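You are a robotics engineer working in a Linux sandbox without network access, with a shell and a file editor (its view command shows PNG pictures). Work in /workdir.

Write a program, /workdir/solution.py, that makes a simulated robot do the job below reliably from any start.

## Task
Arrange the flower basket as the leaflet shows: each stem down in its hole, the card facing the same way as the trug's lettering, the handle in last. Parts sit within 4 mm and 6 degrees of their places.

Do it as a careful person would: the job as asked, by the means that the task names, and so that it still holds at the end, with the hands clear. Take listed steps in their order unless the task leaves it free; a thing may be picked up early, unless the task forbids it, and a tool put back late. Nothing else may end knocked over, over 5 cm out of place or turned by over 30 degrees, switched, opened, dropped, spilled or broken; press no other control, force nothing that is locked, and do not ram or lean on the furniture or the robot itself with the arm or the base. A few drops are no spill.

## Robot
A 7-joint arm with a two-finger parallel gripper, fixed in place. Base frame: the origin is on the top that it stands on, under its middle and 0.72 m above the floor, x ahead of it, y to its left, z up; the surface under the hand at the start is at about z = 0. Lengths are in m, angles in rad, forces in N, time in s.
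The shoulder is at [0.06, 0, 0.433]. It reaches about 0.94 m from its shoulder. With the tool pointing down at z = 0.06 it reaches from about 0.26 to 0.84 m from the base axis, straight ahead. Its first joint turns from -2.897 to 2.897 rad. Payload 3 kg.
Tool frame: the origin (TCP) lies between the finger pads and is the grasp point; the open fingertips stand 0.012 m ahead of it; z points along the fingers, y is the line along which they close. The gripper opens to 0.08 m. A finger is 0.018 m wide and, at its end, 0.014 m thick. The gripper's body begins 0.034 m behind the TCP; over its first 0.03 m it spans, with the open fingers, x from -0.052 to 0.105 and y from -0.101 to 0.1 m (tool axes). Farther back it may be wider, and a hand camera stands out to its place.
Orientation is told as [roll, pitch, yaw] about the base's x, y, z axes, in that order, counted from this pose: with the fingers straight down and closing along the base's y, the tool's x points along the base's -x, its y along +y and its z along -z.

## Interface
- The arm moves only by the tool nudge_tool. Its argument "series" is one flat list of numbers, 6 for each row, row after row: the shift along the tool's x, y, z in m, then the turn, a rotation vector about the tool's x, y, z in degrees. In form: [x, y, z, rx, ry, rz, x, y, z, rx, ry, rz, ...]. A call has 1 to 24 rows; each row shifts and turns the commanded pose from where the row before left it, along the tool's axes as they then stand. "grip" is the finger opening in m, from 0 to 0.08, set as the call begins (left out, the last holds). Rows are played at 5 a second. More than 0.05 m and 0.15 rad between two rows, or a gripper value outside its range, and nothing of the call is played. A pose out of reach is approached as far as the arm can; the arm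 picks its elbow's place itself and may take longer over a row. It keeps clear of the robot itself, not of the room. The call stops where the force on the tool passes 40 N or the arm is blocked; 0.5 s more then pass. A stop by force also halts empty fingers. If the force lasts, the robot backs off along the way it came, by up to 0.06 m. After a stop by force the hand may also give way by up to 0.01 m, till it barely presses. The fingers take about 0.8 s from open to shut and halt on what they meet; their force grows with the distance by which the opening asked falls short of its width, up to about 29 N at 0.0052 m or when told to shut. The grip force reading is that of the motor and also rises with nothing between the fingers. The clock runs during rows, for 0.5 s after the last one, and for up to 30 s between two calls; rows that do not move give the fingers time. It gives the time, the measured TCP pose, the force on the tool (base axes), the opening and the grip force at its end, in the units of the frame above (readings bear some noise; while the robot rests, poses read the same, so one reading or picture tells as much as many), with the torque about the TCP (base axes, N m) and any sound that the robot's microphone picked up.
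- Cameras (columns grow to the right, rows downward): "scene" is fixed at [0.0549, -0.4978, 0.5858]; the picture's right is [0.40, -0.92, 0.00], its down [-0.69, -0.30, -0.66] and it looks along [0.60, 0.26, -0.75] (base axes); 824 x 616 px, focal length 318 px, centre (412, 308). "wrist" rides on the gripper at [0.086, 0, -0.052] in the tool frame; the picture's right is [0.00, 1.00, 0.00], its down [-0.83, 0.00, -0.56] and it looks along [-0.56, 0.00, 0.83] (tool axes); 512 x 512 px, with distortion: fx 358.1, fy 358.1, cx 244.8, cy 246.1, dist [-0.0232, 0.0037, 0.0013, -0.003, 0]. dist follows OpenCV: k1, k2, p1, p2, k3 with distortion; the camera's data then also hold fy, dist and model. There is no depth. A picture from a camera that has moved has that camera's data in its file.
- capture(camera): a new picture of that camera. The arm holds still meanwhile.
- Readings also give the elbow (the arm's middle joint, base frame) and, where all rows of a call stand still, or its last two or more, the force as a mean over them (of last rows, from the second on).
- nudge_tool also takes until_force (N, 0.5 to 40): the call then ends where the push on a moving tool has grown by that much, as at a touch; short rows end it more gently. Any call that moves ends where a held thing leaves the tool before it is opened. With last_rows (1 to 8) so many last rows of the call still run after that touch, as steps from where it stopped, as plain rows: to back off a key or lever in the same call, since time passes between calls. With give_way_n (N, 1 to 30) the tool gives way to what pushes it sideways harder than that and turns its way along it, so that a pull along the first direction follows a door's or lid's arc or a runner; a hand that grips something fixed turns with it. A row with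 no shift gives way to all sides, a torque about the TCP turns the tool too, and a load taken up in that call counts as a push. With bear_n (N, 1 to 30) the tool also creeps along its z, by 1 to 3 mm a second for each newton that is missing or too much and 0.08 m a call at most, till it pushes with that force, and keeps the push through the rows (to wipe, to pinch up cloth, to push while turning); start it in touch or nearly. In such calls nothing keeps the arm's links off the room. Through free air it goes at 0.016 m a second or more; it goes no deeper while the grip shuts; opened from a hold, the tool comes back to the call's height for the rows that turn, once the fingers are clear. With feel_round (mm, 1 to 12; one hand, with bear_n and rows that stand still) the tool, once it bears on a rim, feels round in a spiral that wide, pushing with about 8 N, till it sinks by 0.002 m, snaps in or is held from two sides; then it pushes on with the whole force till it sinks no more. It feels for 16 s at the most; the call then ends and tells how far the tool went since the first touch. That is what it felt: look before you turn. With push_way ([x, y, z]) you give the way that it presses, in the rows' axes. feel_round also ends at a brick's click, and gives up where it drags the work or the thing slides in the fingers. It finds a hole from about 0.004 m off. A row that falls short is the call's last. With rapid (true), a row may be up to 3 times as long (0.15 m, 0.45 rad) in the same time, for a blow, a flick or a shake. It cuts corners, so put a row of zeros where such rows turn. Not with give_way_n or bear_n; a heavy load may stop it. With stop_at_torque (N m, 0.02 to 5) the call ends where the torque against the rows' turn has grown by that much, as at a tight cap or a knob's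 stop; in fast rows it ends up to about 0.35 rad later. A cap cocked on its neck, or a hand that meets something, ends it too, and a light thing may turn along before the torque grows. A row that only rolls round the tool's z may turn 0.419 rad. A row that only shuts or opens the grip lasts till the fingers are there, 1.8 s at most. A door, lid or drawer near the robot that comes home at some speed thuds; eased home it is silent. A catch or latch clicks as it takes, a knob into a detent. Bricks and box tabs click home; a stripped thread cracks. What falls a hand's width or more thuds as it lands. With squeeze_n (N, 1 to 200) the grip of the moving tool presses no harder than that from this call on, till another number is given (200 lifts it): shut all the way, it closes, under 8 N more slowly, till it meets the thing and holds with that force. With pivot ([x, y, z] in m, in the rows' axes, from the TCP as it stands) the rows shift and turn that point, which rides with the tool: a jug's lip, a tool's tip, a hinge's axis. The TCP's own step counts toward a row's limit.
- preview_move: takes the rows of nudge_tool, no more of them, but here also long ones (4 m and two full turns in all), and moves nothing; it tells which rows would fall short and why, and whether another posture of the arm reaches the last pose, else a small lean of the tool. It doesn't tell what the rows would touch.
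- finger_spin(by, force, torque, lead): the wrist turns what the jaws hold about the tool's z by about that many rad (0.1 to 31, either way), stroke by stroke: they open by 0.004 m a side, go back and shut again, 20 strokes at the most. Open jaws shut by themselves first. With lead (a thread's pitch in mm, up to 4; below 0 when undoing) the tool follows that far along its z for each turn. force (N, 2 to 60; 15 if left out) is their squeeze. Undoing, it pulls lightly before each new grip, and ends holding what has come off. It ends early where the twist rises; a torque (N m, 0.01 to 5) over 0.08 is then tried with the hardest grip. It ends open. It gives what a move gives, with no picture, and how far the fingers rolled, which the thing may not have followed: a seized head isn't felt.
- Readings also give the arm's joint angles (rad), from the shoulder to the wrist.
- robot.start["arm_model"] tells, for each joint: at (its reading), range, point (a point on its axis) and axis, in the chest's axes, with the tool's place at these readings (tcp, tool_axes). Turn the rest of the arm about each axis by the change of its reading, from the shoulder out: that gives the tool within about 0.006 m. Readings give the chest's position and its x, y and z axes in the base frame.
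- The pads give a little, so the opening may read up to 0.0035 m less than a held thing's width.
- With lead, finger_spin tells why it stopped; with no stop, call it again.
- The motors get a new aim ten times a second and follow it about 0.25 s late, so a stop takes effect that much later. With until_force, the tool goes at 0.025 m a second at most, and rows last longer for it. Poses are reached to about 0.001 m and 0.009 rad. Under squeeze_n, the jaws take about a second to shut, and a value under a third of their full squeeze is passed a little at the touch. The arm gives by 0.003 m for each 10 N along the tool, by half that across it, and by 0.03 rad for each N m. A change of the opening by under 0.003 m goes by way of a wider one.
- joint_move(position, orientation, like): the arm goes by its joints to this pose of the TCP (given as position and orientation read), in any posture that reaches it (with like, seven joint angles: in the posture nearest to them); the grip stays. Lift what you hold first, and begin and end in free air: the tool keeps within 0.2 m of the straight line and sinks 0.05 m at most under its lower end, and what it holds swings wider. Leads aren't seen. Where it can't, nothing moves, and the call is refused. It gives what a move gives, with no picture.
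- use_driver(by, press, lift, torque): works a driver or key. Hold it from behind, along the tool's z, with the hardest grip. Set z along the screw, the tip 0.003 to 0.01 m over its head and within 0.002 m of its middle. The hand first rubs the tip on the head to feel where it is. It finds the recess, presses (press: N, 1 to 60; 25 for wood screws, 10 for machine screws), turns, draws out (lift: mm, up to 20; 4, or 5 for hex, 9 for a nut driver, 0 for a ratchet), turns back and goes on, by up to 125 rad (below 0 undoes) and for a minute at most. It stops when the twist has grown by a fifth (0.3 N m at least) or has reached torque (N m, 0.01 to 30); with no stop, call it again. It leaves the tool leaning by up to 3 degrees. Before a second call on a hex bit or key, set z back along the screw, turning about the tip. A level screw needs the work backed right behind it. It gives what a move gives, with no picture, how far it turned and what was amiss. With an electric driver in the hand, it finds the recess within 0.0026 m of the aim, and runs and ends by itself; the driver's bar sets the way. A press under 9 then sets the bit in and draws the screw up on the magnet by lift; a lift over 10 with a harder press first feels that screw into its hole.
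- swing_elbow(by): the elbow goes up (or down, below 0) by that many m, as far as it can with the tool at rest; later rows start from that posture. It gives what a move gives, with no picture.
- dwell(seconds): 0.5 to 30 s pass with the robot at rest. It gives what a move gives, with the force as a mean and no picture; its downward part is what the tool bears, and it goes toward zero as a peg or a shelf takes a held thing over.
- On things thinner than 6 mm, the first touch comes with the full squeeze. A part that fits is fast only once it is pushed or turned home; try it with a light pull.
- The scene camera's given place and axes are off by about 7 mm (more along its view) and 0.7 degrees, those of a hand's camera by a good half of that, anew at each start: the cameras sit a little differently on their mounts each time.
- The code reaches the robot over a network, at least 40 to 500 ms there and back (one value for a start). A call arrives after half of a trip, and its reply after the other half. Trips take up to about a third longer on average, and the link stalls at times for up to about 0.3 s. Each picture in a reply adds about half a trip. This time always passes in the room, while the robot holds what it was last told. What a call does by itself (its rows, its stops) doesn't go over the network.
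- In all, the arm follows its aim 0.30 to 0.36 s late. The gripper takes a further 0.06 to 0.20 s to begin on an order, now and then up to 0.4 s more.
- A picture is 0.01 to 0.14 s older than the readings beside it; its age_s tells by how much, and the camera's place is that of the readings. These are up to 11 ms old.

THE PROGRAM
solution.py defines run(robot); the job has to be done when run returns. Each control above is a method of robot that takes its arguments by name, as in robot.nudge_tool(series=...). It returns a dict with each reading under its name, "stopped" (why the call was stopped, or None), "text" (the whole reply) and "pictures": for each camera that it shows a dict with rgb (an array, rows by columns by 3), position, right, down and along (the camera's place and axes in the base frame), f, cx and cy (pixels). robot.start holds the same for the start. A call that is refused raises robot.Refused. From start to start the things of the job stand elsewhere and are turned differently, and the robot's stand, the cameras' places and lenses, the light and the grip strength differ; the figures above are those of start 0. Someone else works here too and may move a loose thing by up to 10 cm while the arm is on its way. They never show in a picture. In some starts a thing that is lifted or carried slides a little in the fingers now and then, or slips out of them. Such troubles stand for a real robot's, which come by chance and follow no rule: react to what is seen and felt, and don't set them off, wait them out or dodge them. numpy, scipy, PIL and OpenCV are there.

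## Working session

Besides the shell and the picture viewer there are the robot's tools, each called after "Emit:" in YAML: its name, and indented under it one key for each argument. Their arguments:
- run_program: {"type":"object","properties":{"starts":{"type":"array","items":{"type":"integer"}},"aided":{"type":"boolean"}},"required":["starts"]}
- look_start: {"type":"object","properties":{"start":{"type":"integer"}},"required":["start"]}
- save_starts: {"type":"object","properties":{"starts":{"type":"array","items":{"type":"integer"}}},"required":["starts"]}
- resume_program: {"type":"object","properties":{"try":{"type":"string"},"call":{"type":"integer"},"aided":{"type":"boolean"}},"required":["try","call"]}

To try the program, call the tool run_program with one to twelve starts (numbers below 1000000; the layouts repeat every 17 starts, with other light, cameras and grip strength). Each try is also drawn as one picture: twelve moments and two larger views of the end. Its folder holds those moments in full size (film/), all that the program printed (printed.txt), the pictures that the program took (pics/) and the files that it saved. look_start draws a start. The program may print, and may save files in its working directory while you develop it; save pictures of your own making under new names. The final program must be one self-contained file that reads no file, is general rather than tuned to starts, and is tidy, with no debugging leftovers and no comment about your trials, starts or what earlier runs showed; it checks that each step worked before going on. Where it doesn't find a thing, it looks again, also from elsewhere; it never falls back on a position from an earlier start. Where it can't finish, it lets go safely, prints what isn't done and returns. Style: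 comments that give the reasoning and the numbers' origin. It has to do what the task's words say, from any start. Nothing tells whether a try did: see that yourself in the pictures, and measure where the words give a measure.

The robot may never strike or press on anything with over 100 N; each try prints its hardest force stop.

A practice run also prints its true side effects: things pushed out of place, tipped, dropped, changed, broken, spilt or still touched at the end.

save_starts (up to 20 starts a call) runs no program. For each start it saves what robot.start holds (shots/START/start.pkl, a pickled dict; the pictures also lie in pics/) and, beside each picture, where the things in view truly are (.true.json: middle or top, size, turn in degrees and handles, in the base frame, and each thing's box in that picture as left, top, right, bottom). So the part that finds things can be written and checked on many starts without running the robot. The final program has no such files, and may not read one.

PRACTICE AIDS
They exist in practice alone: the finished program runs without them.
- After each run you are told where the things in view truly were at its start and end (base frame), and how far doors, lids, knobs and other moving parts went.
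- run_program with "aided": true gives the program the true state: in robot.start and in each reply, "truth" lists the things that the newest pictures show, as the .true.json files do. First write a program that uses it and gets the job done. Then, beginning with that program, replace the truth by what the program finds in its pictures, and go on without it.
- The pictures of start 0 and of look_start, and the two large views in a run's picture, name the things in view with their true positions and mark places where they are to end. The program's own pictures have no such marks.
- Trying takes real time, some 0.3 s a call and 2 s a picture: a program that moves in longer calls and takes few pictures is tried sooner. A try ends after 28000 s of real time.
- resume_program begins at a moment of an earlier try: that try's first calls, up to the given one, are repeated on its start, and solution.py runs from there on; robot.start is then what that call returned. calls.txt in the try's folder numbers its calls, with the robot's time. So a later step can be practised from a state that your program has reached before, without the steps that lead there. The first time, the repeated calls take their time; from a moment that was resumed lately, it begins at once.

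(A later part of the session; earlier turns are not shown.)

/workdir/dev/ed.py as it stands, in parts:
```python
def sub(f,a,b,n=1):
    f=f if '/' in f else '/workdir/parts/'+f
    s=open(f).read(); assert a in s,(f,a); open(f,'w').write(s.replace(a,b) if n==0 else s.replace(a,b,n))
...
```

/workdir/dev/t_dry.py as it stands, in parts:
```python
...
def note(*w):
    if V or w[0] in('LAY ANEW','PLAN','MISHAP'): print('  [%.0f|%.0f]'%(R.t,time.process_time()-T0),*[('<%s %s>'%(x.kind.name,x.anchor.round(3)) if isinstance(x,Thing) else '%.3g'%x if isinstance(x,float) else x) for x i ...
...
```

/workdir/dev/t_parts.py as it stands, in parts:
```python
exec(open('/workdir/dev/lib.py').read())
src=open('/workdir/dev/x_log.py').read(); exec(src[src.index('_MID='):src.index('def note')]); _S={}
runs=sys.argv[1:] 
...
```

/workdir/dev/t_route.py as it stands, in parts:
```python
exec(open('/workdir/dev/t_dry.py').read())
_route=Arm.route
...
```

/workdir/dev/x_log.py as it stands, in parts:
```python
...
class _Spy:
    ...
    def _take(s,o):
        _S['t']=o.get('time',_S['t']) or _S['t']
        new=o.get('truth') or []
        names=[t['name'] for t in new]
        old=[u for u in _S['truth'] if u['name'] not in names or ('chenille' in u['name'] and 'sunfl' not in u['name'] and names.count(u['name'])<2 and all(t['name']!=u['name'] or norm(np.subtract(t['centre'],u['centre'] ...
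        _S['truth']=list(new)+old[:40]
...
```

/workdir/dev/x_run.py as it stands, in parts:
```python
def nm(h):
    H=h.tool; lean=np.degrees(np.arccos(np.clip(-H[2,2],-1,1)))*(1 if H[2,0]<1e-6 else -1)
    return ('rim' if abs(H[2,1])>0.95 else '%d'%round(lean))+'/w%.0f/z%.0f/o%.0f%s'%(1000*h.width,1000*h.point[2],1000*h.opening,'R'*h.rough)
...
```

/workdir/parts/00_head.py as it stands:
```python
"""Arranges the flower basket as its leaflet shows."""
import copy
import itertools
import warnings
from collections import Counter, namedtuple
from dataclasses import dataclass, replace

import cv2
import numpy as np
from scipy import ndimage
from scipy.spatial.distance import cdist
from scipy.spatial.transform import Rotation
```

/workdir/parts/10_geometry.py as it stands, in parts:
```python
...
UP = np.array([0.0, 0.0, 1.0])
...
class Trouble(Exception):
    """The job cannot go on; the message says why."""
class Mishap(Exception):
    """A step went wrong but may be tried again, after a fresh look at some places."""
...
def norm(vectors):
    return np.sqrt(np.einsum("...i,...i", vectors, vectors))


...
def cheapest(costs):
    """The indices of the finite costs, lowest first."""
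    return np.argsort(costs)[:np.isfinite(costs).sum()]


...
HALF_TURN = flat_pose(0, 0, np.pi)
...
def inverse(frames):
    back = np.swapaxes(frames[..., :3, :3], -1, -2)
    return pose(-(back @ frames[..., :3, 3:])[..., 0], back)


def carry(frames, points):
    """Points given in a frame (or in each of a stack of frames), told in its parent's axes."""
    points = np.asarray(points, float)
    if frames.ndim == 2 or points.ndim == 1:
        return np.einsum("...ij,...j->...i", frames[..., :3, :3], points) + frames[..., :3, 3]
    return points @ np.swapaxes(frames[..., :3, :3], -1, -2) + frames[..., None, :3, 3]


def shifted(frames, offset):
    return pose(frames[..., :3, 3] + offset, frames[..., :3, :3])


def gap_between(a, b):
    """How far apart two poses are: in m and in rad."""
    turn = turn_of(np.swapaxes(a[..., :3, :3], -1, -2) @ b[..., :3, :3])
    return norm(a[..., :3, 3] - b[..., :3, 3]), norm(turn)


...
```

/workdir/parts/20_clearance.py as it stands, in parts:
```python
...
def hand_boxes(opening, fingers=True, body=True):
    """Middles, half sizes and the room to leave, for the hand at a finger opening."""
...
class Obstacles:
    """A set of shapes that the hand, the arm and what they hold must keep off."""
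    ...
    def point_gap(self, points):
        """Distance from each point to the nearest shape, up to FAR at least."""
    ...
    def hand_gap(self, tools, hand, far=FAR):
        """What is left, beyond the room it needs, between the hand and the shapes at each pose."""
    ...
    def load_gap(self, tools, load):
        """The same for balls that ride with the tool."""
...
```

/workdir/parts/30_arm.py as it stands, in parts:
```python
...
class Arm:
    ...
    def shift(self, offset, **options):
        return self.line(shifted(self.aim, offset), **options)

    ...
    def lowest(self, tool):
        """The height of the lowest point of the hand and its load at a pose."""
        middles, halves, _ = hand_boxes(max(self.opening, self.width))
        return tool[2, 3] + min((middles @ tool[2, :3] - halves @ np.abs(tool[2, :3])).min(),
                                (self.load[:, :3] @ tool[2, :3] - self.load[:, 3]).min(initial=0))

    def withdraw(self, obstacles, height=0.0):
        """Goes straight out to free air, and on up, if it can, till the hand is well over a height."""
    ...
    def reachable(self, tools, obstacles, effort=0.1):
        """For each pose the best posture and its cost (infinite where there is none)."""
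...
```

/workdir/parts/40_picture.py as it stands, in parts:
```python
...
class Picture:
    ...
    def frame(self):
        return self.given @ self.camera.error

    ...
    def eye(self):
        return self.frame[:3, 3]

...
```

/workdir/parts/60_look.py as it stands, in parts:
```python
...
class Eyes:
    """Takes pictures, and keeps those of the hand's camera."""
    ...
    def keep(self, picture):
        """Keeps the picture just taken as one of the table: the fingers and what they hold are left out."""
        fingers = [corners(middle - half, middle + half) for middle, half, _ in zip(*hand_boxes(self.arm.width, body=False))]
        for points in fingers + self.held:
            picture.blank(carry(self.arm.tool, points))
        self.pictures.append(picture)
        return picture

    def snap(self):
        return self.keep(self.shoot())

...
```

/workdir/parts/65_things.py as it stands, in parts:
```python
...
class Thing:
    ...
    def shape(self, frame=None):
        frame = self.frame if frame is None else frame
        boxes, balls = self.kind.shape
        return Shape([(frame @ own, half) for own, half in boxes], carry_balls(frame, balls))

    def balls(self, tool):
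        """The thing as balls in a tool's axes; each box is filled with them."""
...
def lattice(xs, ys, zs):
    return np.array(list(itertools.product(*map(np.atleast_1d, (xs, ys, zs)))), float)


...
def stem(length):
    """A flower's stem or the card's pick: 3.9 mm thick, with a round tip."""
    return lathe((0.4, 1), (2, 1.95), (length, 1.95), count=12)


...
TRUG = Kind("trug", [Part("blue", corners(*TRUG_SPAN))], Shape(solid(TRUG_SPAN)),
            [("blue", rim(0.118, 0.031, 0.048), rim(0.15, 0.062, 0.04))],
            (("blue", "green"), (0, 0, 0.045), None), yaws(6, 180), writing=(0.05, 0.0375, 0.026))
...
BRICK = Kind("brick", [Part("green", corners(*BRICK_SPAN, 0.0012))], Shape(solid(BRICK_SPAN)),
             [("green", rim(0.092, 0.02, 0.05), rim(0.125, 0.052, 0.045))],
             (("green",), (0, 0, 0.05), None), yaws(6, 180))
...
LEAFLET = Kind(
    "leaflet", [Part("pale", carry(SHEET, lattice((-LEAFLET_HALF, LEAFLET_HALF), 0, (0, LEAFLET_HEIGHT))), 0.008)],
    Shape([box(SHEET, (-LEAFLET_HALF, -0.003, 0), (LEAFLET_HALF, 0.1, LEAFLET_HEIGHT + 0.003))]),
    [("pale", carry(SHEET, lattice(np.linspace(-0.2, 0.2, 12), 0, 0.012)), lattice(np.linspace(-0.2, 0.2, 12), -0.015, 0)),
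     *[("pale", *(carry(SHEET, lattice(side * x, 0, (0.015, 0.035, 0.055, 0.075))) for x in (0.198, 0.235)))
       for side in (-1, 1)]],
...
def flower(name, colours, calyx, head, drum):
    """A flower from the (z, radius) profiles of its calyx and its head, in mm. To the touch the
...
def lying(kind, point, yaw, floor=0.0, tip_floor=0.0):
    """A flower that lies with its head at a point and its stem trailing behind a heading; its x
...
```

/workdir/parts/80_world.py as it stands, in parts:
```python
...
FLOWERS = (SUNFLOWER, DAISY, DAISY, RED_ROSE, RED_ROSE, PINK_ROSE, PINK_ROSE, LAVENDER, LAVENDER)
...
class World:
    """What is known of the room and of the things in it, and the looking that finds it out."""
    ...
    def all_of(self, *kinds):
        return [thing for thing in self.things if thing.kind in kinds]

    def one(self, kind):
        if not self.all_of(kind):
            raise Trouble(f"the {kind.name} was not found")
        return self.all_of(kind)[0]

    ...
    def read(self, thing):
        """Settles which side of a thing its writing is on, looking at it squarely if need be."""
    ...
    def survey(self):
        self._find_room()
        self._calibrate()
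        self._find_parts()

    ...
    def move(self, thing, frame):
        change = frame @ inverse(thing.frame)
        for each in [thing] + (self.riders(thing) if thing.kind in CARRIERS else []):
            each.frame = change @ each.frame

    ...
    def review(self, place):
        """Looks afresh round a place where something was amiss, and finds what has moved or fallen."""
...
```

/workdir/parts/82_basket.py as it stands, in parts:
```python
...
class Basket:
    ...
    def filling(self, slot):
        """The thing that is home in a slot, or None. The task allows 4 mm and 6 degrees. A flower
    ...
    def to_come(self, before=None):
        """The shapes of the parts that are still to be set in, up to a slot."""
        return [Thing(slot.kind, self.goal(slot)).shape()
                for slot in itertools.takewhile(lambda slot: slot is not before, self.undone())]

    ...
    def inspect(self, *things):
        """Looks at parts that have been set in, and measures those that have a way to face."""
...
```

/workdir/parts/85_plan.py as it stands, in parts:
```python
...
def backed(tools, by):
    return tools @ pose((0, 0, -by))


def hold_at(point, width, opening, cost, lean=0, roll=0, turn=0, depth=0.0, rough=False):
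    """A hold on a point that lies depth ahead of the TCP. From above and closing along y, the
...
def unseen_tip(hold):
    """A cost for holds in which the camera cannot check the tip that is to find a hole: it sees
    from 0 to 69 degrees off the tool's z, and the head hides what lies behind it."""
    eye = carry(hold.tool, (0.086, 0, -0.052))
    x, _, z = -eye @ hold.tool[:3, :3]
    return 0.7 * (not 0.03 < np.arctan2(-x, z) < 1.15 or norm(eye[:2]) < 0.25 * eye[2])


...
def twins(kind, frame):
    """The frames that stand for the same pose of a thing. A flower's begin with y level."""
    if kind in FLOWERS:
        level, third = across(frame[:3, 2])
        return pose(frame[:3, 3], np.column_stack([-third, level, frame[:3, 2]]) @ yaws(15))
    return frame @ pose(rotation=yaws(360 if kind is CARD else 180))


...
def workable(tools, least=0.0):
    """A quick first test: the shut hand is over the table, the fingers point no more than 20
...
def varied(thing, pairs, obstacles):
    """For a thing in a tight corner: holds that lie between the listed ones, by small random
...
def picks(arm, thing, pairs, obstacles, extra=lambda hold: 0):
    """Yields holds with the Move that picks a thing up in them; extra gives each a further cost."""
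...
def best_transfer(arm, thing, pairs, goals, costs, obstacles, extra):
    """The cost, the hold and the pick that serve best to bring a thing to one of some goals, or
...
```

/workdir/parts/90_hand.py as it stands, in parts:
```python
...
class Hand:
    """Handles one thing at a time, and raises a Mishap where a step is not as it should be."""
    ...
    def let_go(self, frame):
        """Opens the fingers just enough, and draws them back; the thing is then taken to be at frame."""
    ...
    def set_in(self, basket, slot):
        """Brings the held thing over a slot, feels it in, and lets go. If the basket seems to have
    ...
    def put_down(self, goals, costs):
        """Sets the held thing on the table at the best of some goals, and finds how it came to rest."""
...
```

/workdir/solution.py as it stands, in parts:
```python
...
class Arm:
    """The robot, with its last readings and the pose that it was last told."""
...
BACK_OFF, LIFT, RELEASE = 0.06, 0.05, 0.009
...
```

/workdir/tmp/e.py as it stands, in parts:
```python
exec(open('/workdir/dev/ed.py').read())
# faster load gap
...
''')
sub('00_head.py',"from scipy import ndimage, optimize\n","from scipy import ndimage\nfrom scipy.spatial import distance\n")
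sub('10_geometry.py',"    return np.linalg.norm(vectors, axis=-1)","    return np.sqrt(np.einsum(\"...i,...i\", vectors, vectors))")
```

```bash
cd /workdir && cat dev/x_log.py dev/x_run.py dev/t_dry.py dev/mk.sh dev/ed.py dev/lg.sh; cat parts/72_search.py parts/75_room.py
```

```text
# ---- development only ----
import pickle as _pickle, time as _time, traceback as _tb
np.set_printoptions(suppress=True,precision=4,linewidth=200)
_LOG=open('log.txt','w'); _S=dict(t=0.0,truth=[],calls=0,pics=[])
_MID={'trug':(0,0,.025),'brick':(0,0,.029),'flower board':(0,0,.017),'handle board':(0,0,.018),'leaflet':(0,.0965,.133),'handle':(0,0,.101),'card':(0,0,.037),'red rose':(0,0,.036),'pink rose':(0,0,.036),'daisy':(0,0,.054),'sunflower':(0,0,.071),'lavender':(0,0,.0725)}
_KEY={'handle':'cane','red rose':'red ch','pink rose':'pink ch','daisy':'daisy','sunflower':'sunfl','lavender':'lavender'}
def _vs(th):
    n=th.kind.name; c=carry(th.frame,_MID[n]); L=[t for t in _S['truth'] if _KEY.get(n,n) in t['name']]
    s='<%s %s z%s'%(n,np.round(c,3),np.round(th.frame[:3,2],2))
    if L:
        t=min(L,key=lambda t:norm(c-t['centre'])); e=1000*(c-t['centre'])
        s+=' err%s'%np.round(e,1) if norm(e)<40 else ' FALSE?'
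        s+=' dtilt%.0f'%(np.degrees(np.arccos(np.clip(th.frame[2,2],-1,1)))-t.get('tilt',0))
        if n in('trug','brick','card','handle','leaflet') or 'board' in n: s+=' dyaw%.1f'%((np.degrees(yaw_of(th.frame))-t['yaw']+180)%360-180)
    return s+'>'
def note(*words):
    def f(w):
        if isinstance(w,Thing): return _vs(w)
        if isinstance(w,(float,np.floating)): return '%.3g'%w
        return str(w)
    print('[%d|%.0f|%.0f]'%(_S['calls'],_S['t'],_time.process_time()),*map(f,words),file=_LOG,flush=True)
class _Spy:
    def __init__(s,robot): s.r=robot; s.Refused=robot.Refused; s.start=robot.start; s._take(robot.start)
    def _take(s,o):
        _S['t']=o.get('time',_S['t']) or _S['t']
        new=o.get('truth') or []
        names=[t['name'] for t in new]
        old=[u for u in _S['truth'] if u['name'] not in names or ('chenille' in u['name'] and 'sunfl' not in u['name'] and names.count(u['name'])<2 and all(t['name']!=u['name'] or norm(np.subtract(t['centre'],u['centre']))>0.004 for t in new))]
        _S['truth']=list(new)+old[:40]
    def __getattr__(s,name):
        def call(**k):
            _S['calls']+=1
            try: o=getattr(s.r,name)(**k)
            except s.r.Refused as e:
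                note('REFUSED',name,str(e)[:150]); raise
            s._take(o)
            if o.get('stopped'): note('  stopped',name,str(o['stopped'])[:90],o.get('wrist_force'))
            if o.get('sound') or 'thud' in o.get('text',''): note('  SOUND',[l for l in o.get('text','').split('\n') if 'thud' in l or 'sound' in l])
            return o
        return call
_snap=Eyes.shoot
def _snap2(self):
    p=_snap(self); p.call=_S['calls']; _S['pics'].append(dict(call=p.call,tool=self.arm.tool,width=self.arm.width,joints=self.arm.joints,truth=_S['truth'],held=self.held)); return p
Eyes.shoot=_snap2
def _dump(world,name):
    _pickle.dump(dict(things=[(t.kind.name,t.frame) for t in world.things],walls=tuple(world.walls),error=world.eyes.wrist.error,balance=world.eyes.wrist.balance,pics=_S['pics'],truth=_S['truth'],joints=world.arm.joints,call=_S['calls']),open(name,'wb'))

def nm(h):
    H=h.tool; lean=np.degrees(np.arccos(np.clip(-H[2,2],-1,1)))*(1 if H[2,0]<1e-6 else -1)
    return ('rim' if abs(H[2,1])>0.95 else '%d'%round(lean))+'/w%.0f/z%.0f/o%.0f%s'%(1000*h.width,1000*h.point[2],1000*h.opening,'R'*h.rough)
def _key(start): return '%.4f %.4f %.3f'%(start['position'][0],start['position'][1],start['pictures']['wrist']['f'])
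def run(robot):
    robot=_Spy(robot); job=Job(robot); world=job.world
    try:
        C=_pickle.loads(_CACHE).get(_key(robot.start)) if '_CACHE' in globals() else None
        if C:
            K={k.name:k for k in (*PARTS,TRUG,RACK,BOARD,LEAFLET)}
            world.things=[Thing(K[n],np.array(f)) for n,f in C['things']]; world.walls=Shape([(np.array(a),np.array(b)) for a,b in C['walls']]); world.unseen=0.08
            job.eyes.wrist.error=np.array(C['error']); job.eyes.wrist.balance=np.array(C['balance'])
        else:
            world.survey(); _dump(world,'world.pkl')
        for t in world.things: note('START',t)
        job.build()
        job.arm.withdraw(world.obstacles(),0.25)
    except Exception as e: note(_tb.format_exc()); print('EXC',repr(e)[:100])
    for t in world.things: note('FINAL',t)
    note('cpu',_time.process_time())
    print('undone',len(job.basket.undone()),'cpu %.0f'%_time.process_time(),'calls',_S['calls'])
    _dump(world,'end.pkl')
# kinematic dry run: no pictures, no contacts
exec(open('/workdir/dev/t_map.py').read())
import traceback
exec(open('/workdir/dev/x_run.py').read().split('def _key')[0])
class Fake:
    class Refused(Exception): pass
    def __init__(s,k):
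        s.start=start_of(k); s.chain=Chain(s.start); s.q=np.array(s.start['joint angles']); s.w=0.08; s.t=0; s.calls=0; s.pics=0
        a=Arm(s); s.T=a.tool; s.q=s.chain.solve(s.q[None],s.T[None],10)[0][0]; d=s.start['pictures']['wrist']; s.d=d
        s.mount=inverse(s.T)@pose(d['position'],np.column_stack([d['right'],d['down'],d['along']])); s.expect=0.01
    def out(s,stopped=None):
        s.calls+=1
        return {'position':s.T[:3,3],'orientation':Rotation.from_matrix(s.T[:3,:3]@TOOL_DOWN).as_euler('xyz'),'joint angles':s.q,'grip_width':s.w,'wrist_force':[0,0,0],'stopped':stopped}
    def nudge_tool(s,series,grip=None,**k):
        R=np.reshape(series,(-1,6)); assert 1<=len(R)<=24 and norm(R[:,:3]).max()<=0.05 and np.radians(norm(R[:,3:])).max()<=0.15
        if grip is not None: s.w=grip if grip>0 else s.expect
        s.t+=0.8
        for r in R:
            T=s.T@pose(r[:3],spin(np.radians(r[3:]))); q,ok=s.chain.solve(s.q[None],T[None],8); s.t+=max(0.2,norm(r[:3])/0.025*('until_force' in k))
            if not ok[0]: print('   SHORT',T[:3,3]); return s.out('short')
            s.T,s.q=T,q[0]
        return s.out()
    def joint_move(s,position,orientation,like):
        s.T=pose(position,Rotation.from_euler('xyz',orientation).as_matrix()@TOOL_DOWN); s.t+=1.5+np.abs(s.q-like).max()*1.3; s.q=np.array(like); return s.out()
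    def capture(s,camera):
        F=s.T@s.mount; s.pics+=1; s.t+=0.3
        return {'pictures':{'wrist':dict(s.d,position=F[:3,3],right=F[:3,0],down=F[:3,1],along=F[:3,2])}}
V='-v' in sys.argv
def note(*w):
    if V or w[0] in('LAY ANEW','PLAN','MISHAP'): print('  [%.0f|%.0f]'%(R.t,time.process_time()-T0),*[('<%s %s>'%(x.kind.name,x.anchor.round(3)) if isinstance(x,Thing) else '%.3g'%x if isinstance(x,float) else x) for x in w],flush=True)
World.stays=lambda s,t,p:True
World.confirm=lambda s,t:bool(s.near_views(t))
Hand.gauge=lambda s,*p:s.eyes.snap()
_pick=Hand.pick
def pick(s,thing,hold,move): R.expect=hold.width*0.8; return _pick(s,thing,hold,move)
Hand.pick=pick
if __name__=='__main__' and 't_dry' in sys.argv[0]:
  for k in [a for a in sys.argv[1:] if a[0]!='-']:
    w=pw(RUNS[int(k)]); R=Fake(int(k)); T0=time.process_time(); job=Job(R); job.world.things=w.things; job.world.walls=w.walls; job.world.unseen=0.08
    print('LAYOUT',k)
    try: job.build()
    except Exception: traceback.print_exc()
    print('END',k,'undone',len(job.basket.undone()),'t %.0f cpu %.0f calls %d pics %d'%(R.t,time.process_time()-T0,R.calls,R.pics),flush=True)
#!/bin/bash
# usage: mk.sh [extra files]  -> solution.py from parts + extras
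cd /workdir; cat parts/*.py "$@" > solution.py; python3 -c "import ast;ast.parse(open('solution.py').read())" && wc -l solution.py
def sub(f,a,b,n=1):
    f=f if '/' in f else '/workdir/parts/'+f
    s=open(f).read(); assert a in s,(f,a); open(f,'w').write(s.replace(a,b) if n==0 else s.replace(a,b,n))
def between(f,a,b,new):
    f=f if '/' in f else '/workdir/parts/'+f
    s=open(f).read(); i=s.index(a); j=len(s) if b is None else s.index(b,i); open(f,'w').write(s[:i]+new+s[j:])
#!/bin/bash
# condensed log
grep -v "START\|FINAL\|guesses\|sweep\|gauge other" runs/$1/log.txt | sed -E 's/ z\[[^]]*\]//g; s/(stays) <[^>]*> /\1 /; s/(gauge) <[^>]*> /\1 /; s/  +/ /g; s/; the commanded po//; s/stopped nudge_tool stopped in/stop/; s/the force on the tool changed by as much as was asked/touch/' | cut -c1-${2:-200}


# ---------------------------------------------------------------------------------------------
# Searching pictures for a kind of thing.
# ---------------------------------------------------------------------------------------------


def evidence(pictures, colour, points):
    """How well points fit a colour, over the pictures that show them; near ones count more."""
    total, count = np.zeros(points.shape[:-1]), np.zeros(points.shape[:-1])
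    for picture in pictures:
        pixels = picture.pixels(points)
        weight = picture.sample(picture.clear, pixels) * np.minimum(picture.scale(points) / 700, 2)
        total += weight * picture.sample(picture.mask(colour), pixels)
        count += weight
    # What one picture alone shows is less sure than what several agree on.
    return (total + 0.05) / (count + 0.25)


def score(kind, frames, pictures):
    """Near 1 for a pose that fits the pictures well; near 0 if any of the marks does not."""
    total = 1.0
    for colour, inner, outer in kind.marks:
        fit = evidence(pictures, colour, carry(frames, np.concatenate([inner, outer])))
        spilt = fit[..., len(inner):].sum(-1) / max(len(outer), 1)
        total *= np.maximum(fit[..., :len(inner)].mean(-1) - spilt, 0) + 0.02
    return total ** (1 / len(kind.marks))


def showing(pictures, point, within=0.9):
    """The pictures that have a point in view, nearest first."""
    near = [each for each in pictures if each.shows(each.pixels(point)) and norm(each.eye - point) < within]
    return sorted(near, key=lambda each: norm(each.eye - point))


def climb(kind, frame, pictures):
    """The best pose near a frame and its score, by random trials in ever smaller steps."""
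    chance, anchor = np.random.default_rng(0), pose(kind.anchor[1])
    steps = (0.003,) * 3 + (0.06,) * 3 if kind.anchor[2] else (0.006, 0.006, 0, 0, 0, 0.04)
    for size in (1, 1, 0.7, 0.5, 0.35, 0.25):
        trials = chance.normal(size=(120, 6)) * steps * size
        trials[0] = 0
        frames = frame @ anchor @ pose(trials[:, :3], spin(trials[:, 3:])) @ inverse(anchor)
        scores = score(kind, frames, pictures)
        frame = frames[scores.argmax()]
    return scores.max(), frame


def blob_seeds(kind, pictures, possible):
    """Places where several pictures agree on a patch of the anchor's colour and size."""
    colours, anchor, radius = kind.anchor
    heights, found = np.arange(0.005, anchor[2] + 0.06, 0.005), [np.zeros((0, 3))]
    for picture, colour in itertools.product(pictures, colours):
        patches = cv2.morphologyEx(picture.mask(colour) & picture.clear, cv2.MORPH_CLOSE, disc(2))
        _, _, stats, middles = cv2.connectedComponentsWithStats((patches > 127).astype(np.uint8))
        for area, ray in zip(stats[1:, 4], picture.rays(middles[1:])):
            if ray[2] < -0.3 and area > 12:
                places = picture.eye + ray * ((heights - picture.eye[2]) / ray[2])[:, None]
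                size = area / (np.pi * (radius * picture.scale(places)) ** 2)
                found.append(places[(size > 0.04) & (size < 5)])
    places = np.concatenate(found)
    places = places[possible(places)]
    probes = places[:, None] + np.concatenate([0.3 * radius * cone(1.5, count=4), 2.2 * radius * cone(1.5, count=8)])
    fit = sum(evidence(pictures, colour, probes) for colour in colours)
    # Something of the same colour may lie close by on one side.
    return best_apart(places, fit[:, :4].mean(1) - np.sort(fit[:, 4:])[:, :6].mean(1), 0.2, 0.022, 14)


def best_apart(places, scores, level, apart, most):
    """The best-scoring places, no two of them nearer than apart."""
    chosen, scores = [], scores.copy()
    while len(chosen) < most and scores.max(initial=0) > level:
        chosen.append(places[scores.argmax()])
        scores[norm(places - chosen[-1]) < apart] = 0
    return chosen


def search(kind, pictures, possible):
    """Things of a kind that the pictures show, each with its score, best first."""
    colours, anchor, radius = kind.anchor
    if radius:
        groups = [seed[None] for seed in blob_seeds(kind, pictures, possible)]
    else:
        # A big thing stands flat: try it on every second cell that has its colour.
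        places = GROUND[::2, ::2].reshape(-1, 3) + anchor[2] * UP
        places = places[possible(places)]
        places = places[sum(evidence(pictures, colour, places) for colour in colours) > 0.5]
        if not len(places):
            return []
        rough = replace(kind, marks=[(colour, inner[::2], outer[::2]) for colour, inner, outer in kind.marks])
        scores = np.max([score(rough, pose(places - turn @ anchor, turn), pictures)
                         for turn in kind.turns[::2]], 0)
        groups = [places[norm(places - seed) < 0.03] for seed in best_apart(places, scores, 0.2, 0.06, 5)]
    found = []
    for places in groups:
        near = showing(pictures, places[0])[:6]
        frames = pose(places[:, None] - kind.turns @ anchor, kind.turns).reshape(-1, 4, 4)
        frames = frames[frames[:, 2, 3] > -0.006]
        if near and len(frames):
            fit, frame = climb(kind, frames[score(kind, frames, near).argmax()], near)
            found.append((fit, Thing(kind, frame)))
    chosen = []
    for fit, thing in sorted(found, key=lambda each: -each[0]):
        if all(norm(thing.anchor - other.anchor) > 1.5 * (radius or 0.08) for _, other in chosen):
            chosen.append((fit, thing))
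    return chosen


def tell_board(board, pictures):
    """Settles which board it is and which way round: rails and blocks are of a redder wood."""
    grid = lattice(np.linspace(-0.13, 0.13, 27), np.linspace(-0.09, 0.09, 37), 0.032)
    red, count = np.zeros(len(grid)), np.full(len(grid), 1e-6)
    for picture in showing(pictures, board.frame[:3, 3], 0.65):
        pixels = picture.pixels(carry(board.frame, grid))
        r, g, b = picture.sample(picture.balanced(), pixels).T
        weight = picture.shows(pixels) * picture.sample(picture.mask("wood"), pixels)
        red += weight * np.clip((r - g) / np.maximum(r - b, 1e-3), 0, 1)
        count += weight
    seen = count > 0.5
    red = red[seen] / count[seen] - np.mean(red[seen] / count[seen])
    fits = []
    for kind, turn in itertools.product((RACK, BOARD), (np.eye(4), HALF_TURN)):
        raised = Obstacles([Thing(kind, turn).shape()]).point_gap(grid[seen]) < 0
        fits.append((unit(red) @ unit(raised - raised.mean()), kind, board.frame @ turn))
    fit, board.kind, board.frame = max(fits, key=lambda each: each[0])
    return fit


def tell_front(thing, pictures):
    """Turns a thing's frame so that its writing is on the -y side; tells whether the pictures
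    settle that. From one 2 mm to the next along a line of writing the shade changes by 7 % or
    more, on a blank side by under 3 %."""
    (half, depth, height), votes = thing.kind.writing, []
    line = lattice(np.arange(-half, half, 0.002), -depth, height + np.linspace(-0.004, 0.004, 5))
    for sign, frame in ((1, thing.frame), (-1, thing.frame @ HALF_TURN)):
        points = carry(frame, line)
        for picture in pictures:
            pixels = picture.pixels(points)
            facing = -frame[:3, 1] @ unit(picture.eye - points[0]) * picture.scale(points[0])
            if facing > 550 and picture.shows(pixels).all():
                shade = np.log(picture.sample(picture.balanced(), pixels).sum(1)).reshape(-1, 5)
                change = np.median(np.abs(np.diff(shade, axis=0)).max(1))
                votes.append(sign * np.clip((change - 0.045) / 0.03, -0.5, 1))
    if sum(votes) < 0:
        thing.frame = thing.frame @ HALF_TURN
    return abs(sum(votes)) > 0.4


# ---------------------------------------------------------------------------------------------
# The room: the walls, and the table next door.
# ---------------------------------------------------------------------------------------------

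SKEW = 0.07  # rad by which the leaflet may stand askew of the walls


def beyond(frame, half, height):
    """All that lies past a line along frame's x, on its +y side. The line's direction is unsure,
    so it bends inward from half a length either side of the origin."""
    return [box(frame @ flat_pose(side * half, 0, -side * SKEW), (-3, 0, -1), (3, 1, height))
            for side in (-1, 1)]


def table_side(pictures, frame, first):
    """Walks outward along frame's y, from first on, till the table's grey ends or no picture shows
    more of it. Returns how far that is, and whether something coloured lies beyond."""
    offsets = np.arange(first - 0.02, first + 0.9, 0.01)
    places = carry(frame, lattice(np.linspace(-0.3, 0.3, 31), offsets, 0)).reshape(31, -1, 3)
    steps, tints, count = (np.zeros((31, len(offsets) - 4)) for _ in range(3))
    for picture in pictures:
        pixels = picture.pixels(places)
        shades, seen = np.log(picture.sample(picture.balanced(), pixels) + 1e-3), picture.shows(pixels)
        both = seen[:, 4:] & seen[:, :-4]
        steps += both * (shades[:, 4:] - shades[:, :-4]).max(-1)
        tints += both * np.ptp(shades[:, 4:], axis=-1)
        count += both
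    # Over 40 mm the table's own shade changes by under 10 %; wall and wood are brighter by 25 %.
    edge, shown = steps > 0.2 * count + 1e-9, (count > 0).sum(0)
    ends = (edge.sum(0) > 0.6 * shown) | (shown < 8)
    end = ends.argmax() if ends.any() else len(ends) - 1
    coloured = (tints > 0.3 * count + 1e-9)[:, end:end + 5].sum() > 0.4 * shown[end:end + 5].sum()
    return offsets[end + 2], coloured


def room(leaflet, inside, pictures):
    """The leaflet stands against the back wall. Past each side of the table there is either
    another wall or, if it is coloured, a table with things up to 60 mm high on it."""
    boxes = beyond(leaflet @ pose((0, LEAFLET_DEPTH, 0)), 0.1, 2)
    for side in (-1, 1):
        frame = leaflet @ flat_pose(0, -0.15, side * np.pi / 2)
        first = carry(inverse(frame), inside)[:, 1].max()
        offset, coloured = table_side(pictures, frame, first + 0.01)
        boxes += beyond(frame @ pose((0, offset, 0)), 0.1, 0.06 if coloured else 2)
    return Shape(boxes)
```

```bash
cd /workdir && cat > parts/95_job.py <<'EOF'


# ---------------------------------------------------------------------------------------------
# The job: which part goes next, and what has to be moved first.
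# ---------------------------------------------------------------------------------------------

EASY = 2.2  # a transfer that costs more is so awkward that laying the flower down anew is safer
TRIES = 10  # for each of the leaflet's places


class Job:
    def __init__(self, robot):
        self.arm = Arm(robot)
        self.eyes = Eyes(robot, self.arm)
        self.world = World(self.arm, self.eyes)
        self.basket, self.hand = Basket(self.world), Hand(self.arm, self.eyes, self.world)
        self.laid = Counter()  # how often each flower has been laid down anew
        self.failed = []       # the tool's poses in the picks that went wrong

    # -- Choosing ------------------------------------------------------------------------------

    def grips(self, thing, rough):
        """The grips of a thing. One failure may be chance; with more, grips like it cost much more."""
        pairs = grips(thing, rough)
        tools, counts = np.reshape([tool for _, tool in pairs], (-1, 4, 4)), np.zeros(len(pairs))
        for failed in self.failed * bool(pairs):
            length, angle = gap_between(failed, tools)
            counts += (length < 0.03) & (angle < 0.3)
        return [(hold._replace(cost=hold.cost + 0.3 * count ** 2), tool) for (hold, tool), count in zip(pairs, counts)]

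    def transfer(self, thing, slot, vary=False):
        """The cost, the hold and the pick that bring a thing straight to a slot, or None."""
        obstacles, pairs = self.world.obstacles(thing), self.grips(thing, rough=False)
        if vary and pairs:
            pairs = varied(thing, pairs, obstacles)
        return pairs and best_transfer(self.arm, thing, pairs, *self.basket.goals(slot), obstacles,
                                       lambda hold: unseen_tip(hold) * (thing.kind in STEMS))

    def any_pick(self, thing, obstacles, to_lay=False):
        """A hold and a pick, however rough, that get a thing off its place, or None. To lay down
        a flower that stands, the fingers have to be at least 45 degrees off its stem."""
        pairs = [(hold, tool) for hold, tool in self.grips(thing, rough=True)
                 if not to_lay or min(abs(thing.frame[2, 2]) - 0.45, abs(hold.tool[2, 2]) - 0.72) < 0]
        return pairs and (next(picks(self.arm, thing, pairs, obstacles), None)
                          or next(picks(self.arm, thing, varied(thing, pairs, obstacles), obstacles), None))

    def resting_places(self, flower, avoid=()):
        """Frames in which a flower can be laid on free table and be taken again with a good hold,
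        and their costs; the last resort is where it came from. Only the table between the base
        and the things is sure to be there."""
        world, kind, axes = self.world, flower.kind, self.world.one(LEAFLET).frame
        known = carry(inverse(axes), np.vstack([np.zeros(3)] + [thing.points for thing in world.things]))
        low, high = known.min(0)[:2] + 0.02, known.max(0)[:2] - 0.02
        spots = carry(axes, lattice(*(np.arange(a, b, 0.025) for a, b in zip(low, high)), 0))
        obstacles = Obstacles(world.obstacles().shapes + self.basket.to_come())
        around = Obstacles(obstacles.shapes[1:])  # all but the table
        spots = spots[(around.point_gap(spots + 0.01 * UP) > 0.035) & (np.abs(norm(spots) - 0.55) < 0.27)]
        frames = np.concatenate([shifted(lying(kind, np.zeros(3), yaw), spots) for yaw in np.arange(12) * np.pi / 6])
        tips = carry(inverse(axes), frames[:, :3, 3])[:, :2]
        frames = frames[((tips > low) & (tips < high)).all(1)]
        free = around.load_gap(frames, Thing(kind, np.eye(4)).balls(np.eye(4))[::3])
        costs = np.where(free > 0.015, 15 * (0.06 - free), np.inf)
        for place in avoid:
            costs += 10 * np.maximum(0.3 - norm((frames[:, :3, 3] - place)[:, :2]), 0)
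        # The usual holds: on the head, leaning by 45 degrees with the camera high or low.
        ease = np.zeros(len(frames))
        for side, turn in itertools.product((1, -1), (np.eye(4), HALF_TURN)):
            hold = hold_at(np.mean(kind.drum[:2]) * UP, 0, 2 * kind.drum[2] + 0.016, 0, 45 * side)
            tools = frames @ turn @ hold.tool
            own = np.flatnonzero(np.isfinite(costs) & workable(tools, -1))
            gaps = np.zeros(len(frames))
            gaps[own] = np.minimum(*(around.hand_gap(backed(tools[own], by), hand_boxes(hold.opening))
                                     for by in (0, BACK_OFF)))
            own = cheapest(np.where(gaps > 0.008, costs, np.inf))[:160]
            if len(own):
                strain = self.arm.reachable(tools[own], obstacles, effort=0)[1]
                ease[own] += np.exp(-strain - 20 * np.maximum(0.03 - gaps[own], 0))
        costs = np.where(ease > 0, costs - np.log(ease + 1e-9), np.inf)
        best = cheapest(costs)[:60]
        goals = [twins(kind, shifted(frame, 0.001 * UP)) for frame in [*frames[best], flower.frame]]
        return np.concatenate(goals), np.repeat([*costs[best], 10], len(goals[0]))

    # -- Doing ---------------------------------------------------------------------------------

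    def pick(self, thing, hold, move):
        self.failed.append(move.stops[1])
        self.hand.pick(thing, hold, move)
        self.failed.pop()

    def lay_anew(self, thing, avoid=(), depth=0):
        """Moves a flower to free table, and before it one that is in its way; tells whether it could."""
        found = self.any_pick(thing, self.world.obstacles(thing), to_lay=True)
        if found:
            note("LAY ANEW", thing, nm(found[0]), found[1].cost)
            self.pick(thing, *found)
            self.laid[thing] += 1
            self.hand.put_down(*self.resting_places(thing, avoid))
            return True
        return depth < 2 and self.make_way(thing, avoid, depth)

    def make_way(self, thing, avoid=(), depth=0):
        """Moves the nearest flower without which a thing can be picked up; tells whether it could."""
        near = sorted((other for other in self.basket.loose(*FLOWERS)
                       if other is not thing and norm(other.middle - thing.middle) < 0.3),
                      key=lambda other: norm(other.middle - thing.middle))
        for group in [[other] for other in near[:4]] + [near]:
            if group and self.any_pick(thing, self.world.obstacles(thing, *group)):
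                return any(self.lay_anew(other, (*avoid, thing.middle), depth + 1) for other in group)
        return False

    def save_hemmed_in(self):
        """Moves the flowers that the growing basket would put out of reach."""
        world, basket = self.world, self.basket
        for thing in basket.loose(*FLOWERS):
            if not self.laid[thing] and Obstacles([world.one(TRUG).shape()]).point_gap(thing.points).min() < 0.2:
                last = [slot for slot in STEPS if slot.kind is thing.kind][-1]
                now = world.obstacles(thing)
                if not self.any_pick(thing, Obstacles(now.shapes + basket.to_come(last))) and self.any_pick(thing, now):
                    self.lay_anew(thing)

    def advance(self, slot):
        """Fills a slot, or does one thing that brings that nearer."""
        world, loose = self.world, self.basket.loose(slot.kind)
        if not loose:
            raise Mishap(f"no {slot.kind.name} was found", world.one(TRUG).anchor)
        # A fallen card or handle may have to go by way of its block.
        fallen = slot.kind in STANDS and not loose[0].upright
        for goal, vary in itertools.product([slot, STANDS[slot.kind]] if fallen else [slot], (False, True)):
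            plans = [(*plan, thing) for thing in loose for plan in [self.transfer(thing, goal, vary)] if plan]
            cost, hold, pick, thing = min(plans, key=lambda plan: plan[0], default=(np.inf, None, None, None))
            note("PLAN", goal.name, cost, thing, hold and nm(hold))
            if cost > EASY and slot.kind in FLOWERS and not (thing and self.laid[thing]) \
                    and any(self.lay_anew(each) for each in sorted(loose, key=self.laid.__getitem__)):
                return
            if plans:
                self.pick(thing, hold, pick)
                self.hand.set_in(self.basket, goal)
                return self.basket.inspect(thing)
        if not any(self.make_way(thing) for thing in loose):
            raise Mishap(f"the {slot.kind.name} is out of the hand's reach", loose[0].anchor)

    def empty_hand(self):
        """Puts back what a mishap has left in the hand."""
        self.hand.keep()
        thing = self.world.held
        if thing and thing.kind in STANDS:
            self.hand.set_in(self.basket, STANDS[thing.kind])
        elif thing and thing.kind is BRICK:
            self.hand.put_down(twins(BRICK, thing.frame), np.zeros(2))
        elif thing:
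            self.hand.put_down(*self.resting_places(thing))

    def build(self):
        """Takes the leaflet's steps in their order; a part that has come out again goes back first."""
        tries, checked, places, begun = Counter(), None, (), False
        while True:
            try:
                for place in places:
                    self.world.review(place)
                places, undone = (), self.basket.undone()
                tries[tuple(undone[:1])] += 1
                if max(tries.values()) > TRIES:
                    raise Trouble("a step failed too often")
                self.empty_hand()
                if not begun:
                    self.save_hemmed_in()
                    begun = True
                # The whole basket is checked before the handle closes it, and again at the end.
                if len(undone) < 2 and checked != undone:
                    checked = undone
                    self.basket.inspect(*[self.basket.filling(each) for each in STEPS if each not in undone])
                elif undone:
                    self.advance(undone[0])
                else:
                    return
            except Mishap as mishap:
                print(f"Trying again: {mishap}.")
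                note("MISHAP", mishap)
                places = mishap.places

    def finish(self):
        """Leaves the hand empty and clear of everything."""
        for _ in range(2):
            with contextlib.suppress(Mishap, Trouble):
                self.empty_hand()
        if self.world.held:  # with no better place for it, it goes down till it touches
            self.arm.shift(-self.arm.lowest(self.arm.aim) * UP, step=0.005, until_force=TOUCH)
            self.hand.let_go(self.arm.tool @ inverse(self.hand.grasp))
        self.arm.withdraw(self.world.obstacles(), 0.25)
EOF
cat > parts/99_run.py <<'EOF'


def run(robot):
    job = Job(robot)
    try:
        job.world.survey()
        job.build()
    except (Trouble, robot.Refused) as trouble:
        print(f"Giving up: {trouble}.")
    finally:
        job.finish()
    undone = job.basket.undone() if job.world.all_of(TRUG) else STEPS
    print("Not done: " + "; ".join(slot.name for slot in undone) if undone else "The basket is arranged.")
EOF
python3 - <<'EOF'
exec(open('/workdir/dev/ed.py').read())
sub('00_head.py','import copy','import contextlib\nimport copy')
sub('/workdir/dev/t_dry.py','Hand.gauge=lambda s,*p:s.eyes.snap()','Hand._gauge=lambda s,*p:s.eyes.snap()')
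sub('/workdir/dev/x_log.py',"note('REFUSED',name,str(e)[:150]); raise","note('REFUSED',name,str(e)[:150],{a:np.round(b,3) for a,b in k.items() if a!='series'}); raise")
sub('/workdir/dev/x_log.py',"            s._take(o)\n","            s._take(o)\n            if name=='joint_move' and np.abs(np.subtract(o['joint angles'],k['like'])).max()>0.15: note('  POSTURE off',np.round(np.subtract(o['joint angles'],k['like']),2))\n")
EOF
cat dev/t_map.py | head -30; head -20 dev/lib.py
```

```text
exec(open('/workdir/dev/lib.py').read())
def topmap(w,size=640,c=None,r=0.55):
    im=np.full((size,size,3),40,np.uint8)
    pts=np.concatenate([t.points for t in w.things]+[np.zeros((1,3))]); c=(pts.min(0)+pts.max(0))/2 if c is None else c
    px=lambda P:np.round(np.stack([size/2-(P[...,1]-c[1])*size/2/r,size/2-(P[...,0]-c[0])*size/2/r],-1)).astype(np.int32)
    def bx(f,h,col,fill=False):
        P=cv2.convexHull(px(carry(f,corners(-h,h))))
        cv2.fillConvexPoly(im,P,col) if fill else cv2.polylines(im,[P],True,col,1)
    for f,h in w.walls.boxes: bx(f,h,(70,70,70) if h[2]>0.6 else (50,60,80),True)
    for f,h in STAND.boxes: bx(f,h,(200,200,200))
    for t in w.things:
        col=PAL.get(t.kind.marks[0][0],(255,255,255)); s=t.shape()
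        for f,h in s.boxes: bx(f,h,col)
        for b in s.balls: cv2.circle(im,tuple(map(int,px(b[:3]))),max(1,int(b[3]*size/2/r)),col,-1)
    T=w.one(TRUG).frame; cv2.line(im,*[tuple(map(int,p)) for p in px(carry(T,[(-0.05,-0.04,0),(0.05,-0.04,0)]))],(0,255,255),2)
    return im
def pw(run):
    w=rworld(run); w.things=[Thing(KINDS[n],f) for n,f in pickle.load(open('/workdir/tmp/%s.things'%run,'rb'))]; return w
RUNS={int(r.split('start')[1].split('.')[0]):os.path.basename(r)[:-7] for r in glob.glob('/workdir/tmp/*.things')}
if __name__=='__main__' and 'map' in sys.argv[0]:
    ims=[]
    for k in sys.argv[1:]:
        im=topmap(pw(RUNS[int(k)]),600); cv2.putText(im,k,(5,20),0,0.7,(255,255,255)); ims.append(im)
    cv2.imwrite('/workdir/tmp/a.png',np.vstack([np.hstack(ims[i:i+3]) for i in range(0,len(ims),3)]))
import glob,pickle,json,sys,os,time
sys.path.insert(0,'/workdir/dev')
from mont import mont
for f in sorted(glob.glob('/workdir/parts/*.py')): exec(compile(open(f).read(),f,'exec'))
np.set_printoptions(suppress=True,linewidth=200,precision=4)
def blank_fingers(picture, tool, width):
    for middle, half, _ in zip(*hand_boxes(width, body=False)): picture.blank(carry(tool, corners(middle - half, middle + half)))
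def start_of(i): return pickle.load(open(f'/workdir/shots/{i}/start.pkl','rb'))
DATA={int(d.split('start')[1].split('/')[0]):d for d in sorted(glob.glob('/workdir/runs/00[89]_start*/data.pkl'))}
def load(i):
    S=pickle.load(open(DATA[i],'rb')); w=Camera(); pics=[]; T=[]
    for s in S:
        s['data']['rgb']=cv2.imdecode(s['data']['rgb'],1)
        if s['cam']=='wrist':
            p=Picture(s['data'],w); p.tool=s['tool']; p.width=s['width']; p.tag=s['tag']; p.joints=s['joints']; blank_fingers(p,p.tool,p.width); pics.append(p)
        for t in s['truth']:
            if not any(t['name']==u['name'] and norm(np.subtract(t['centre'],u['centre']))<0.004 for u in T): T.append(t)
    return pics,T
def tframe(T,name):
    t=[t for t in T if name in t['name']][0]; return flat_pose(*t['centre'][:2],np.radians(t['yaw']),t['foot_top_z'][0])
```

```bash
cd /workdir && export OMP_NUM_THREADS=1 && (timeout 560 python3 dev/t_dry.py 0 > tmp/dry0.txt 2>&1 & timeout 560 python3 dev/t_dry.py 1 > tmp/dry1.txt 2>&1; wait); cat tmp/dry0.txt tmp/dry1.txt
```

```text
LAYOUT 0
  [0|9] PLAN brick in the trug 0.291 <brick [ 0.205 -0.728  0.058]> 0/w54/z54/o80
  [45|14] PLAN card in hole 3 of the front row 0.123 <card [ 0.278 -0.704  0.068]> 9/w40/z66/o58
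  [89|19] PLAN pink rose in hole 2 of the front row 0.959 <pink rose [ 0.133 -0.241  0.016]> 75/w30/z63/o46
  [131|23] PLAN pink rose in hole 4 of the front row inf None None
  [131|24] LAY ANEW <pink rose [ 0.415 -0.49   0.015]> -90/w30/z63/o46R 1.93
  [171|33] PLAN pink rose in hole 4 of the front row 0.48 <pink rose [ 0.022 -0.622  0.017]> 45/w30/z63/o46
  [210|39] PLAN red rose in hole 1 of the front row 0.514 <red rose [ 0.47  -0.064  0.016]> 55/w30/z63/o46
  [262|45] PLAN red rose in hole 5 of the front row 2.3 <red rose [ 0.359 -0.022  0.023]> -65/w30/z63/o46
  [262|46] LAY ANEW <red rose [ 0.359 -0.022  0.023]> 90/w30/z63/o46 0.972
  [310|54] PLAN red rose in hole 5 of the front row 0.489 <red rose [ 0.022 -0.622  0.017]> 45/w30/z63/o46
  [352|58] PLAN daisy in hole 2 of the back row inf None None
  [352|59] LAY ANEW <daisy [ 0.395 -0.31   0.021]> 75/w40/z102/o51R 1.57
  [395|67] PLAN daisy in hole 2 of the back row 0.249 <daisy [ 0.022 -0.622  0.021]> 45/w40/z102/o56
  [434|70] PLAN daisy in hole 4 of the back row inf None None
  [434|71] LAY ANEW <daisy [ 0.214 -0.165  0.028]> rim/w13/z102/o29R 2.22
  [473|80] PLAN daisy in hole 4 of the back row 0.234 <daisy [ 0.023 -0.372  0.021]> 35/w40/z102/o56
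  [510|86] PLAN sunflower in hole 3 of the back row 1.36 <sunflower [0.341 0.046 0.027]> -75/w54/z136/o70
  [566|115] PLAN lavender in hole 1 of the back row 0.157 <lavender [ 0.381 -0.194  0.124]> 0/w14/z118/o30
  [603|129] PLAN lavender in hole 5 of the back row 0.187 <lavender [ 0.381 -0.094  0.124]> -20/w14/z118/o30
  [648|137] PLAN handle in the trug 0.205 <handle [ 0.324 -0.689  0.203]> 20/w14/z195/o40
END 0 undone 0 t 700 cpu 147 calls 299 pics 71
LAYOUT 1
  [0|7] LAY ANEW <daisy [0.168 0.085 0.02 ]> -108/w40/z102/o56R 3.48
  [40|21] LAY ANEW <red rose [ 0.181 -0.001  0.015]> 95/w4/z14/o33R 3.28
Trying again: there is no room to set the red rose down as it is held.
  [60|26] MISHAP there is no room to set the red rose down as it is held
Trying again: there is no room to set the red rose down as it is held.
  [60|30] MISHAP there is no room to set the red rose down as it is held
Trying again: there is no room to set the red rose down as it is held.
  [60|34] MISHAP there is no room to set the red rose down as it is held
Trying again: there is no room to set the red rose down as it is held.
  [60|37] MISHAP there is no room to set the red rose down as it is held
Trying again: there is no room to set the red rose down as it is held.
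  [60|41] MISHAP there is no room to set the red rose down as it is held
Trying again: there is no room to set the red rose down as it is held.
  [60|44] MISHAP there is no room to set the red rose down as it is held
Trying again: there is no room to set the red rose down as it is held.
  [60|48] MISHAP there is no room to set the red rose down as it is held
Trying again: there is no room to set the red rose down as it is held.
  [60|51] MISHAP there is no room to set the red rose down as it is held
Trying again: there is no room to set the red rose down as it is held.
  [60|55] MISHAP there is no room to set the red rose down as it is held
Trying again: there is no room to set the red rose down as it is held.
  [60|58] MISHAP there is no room to set the red rose down as it is held
Traceback (most recent call last):
  File "/workdir/dev/t_dry.py", line 41, in <module>
    try: job.build()
         ~~~~~~~~~^^
  File "/workdir/parts/95_job.py", line 163, in build
    raise Trouble("a step failed too often")
Trouble: a step failed too often
END 1 undone 12 t 60 cpu 58 calls 28 pics 4
```

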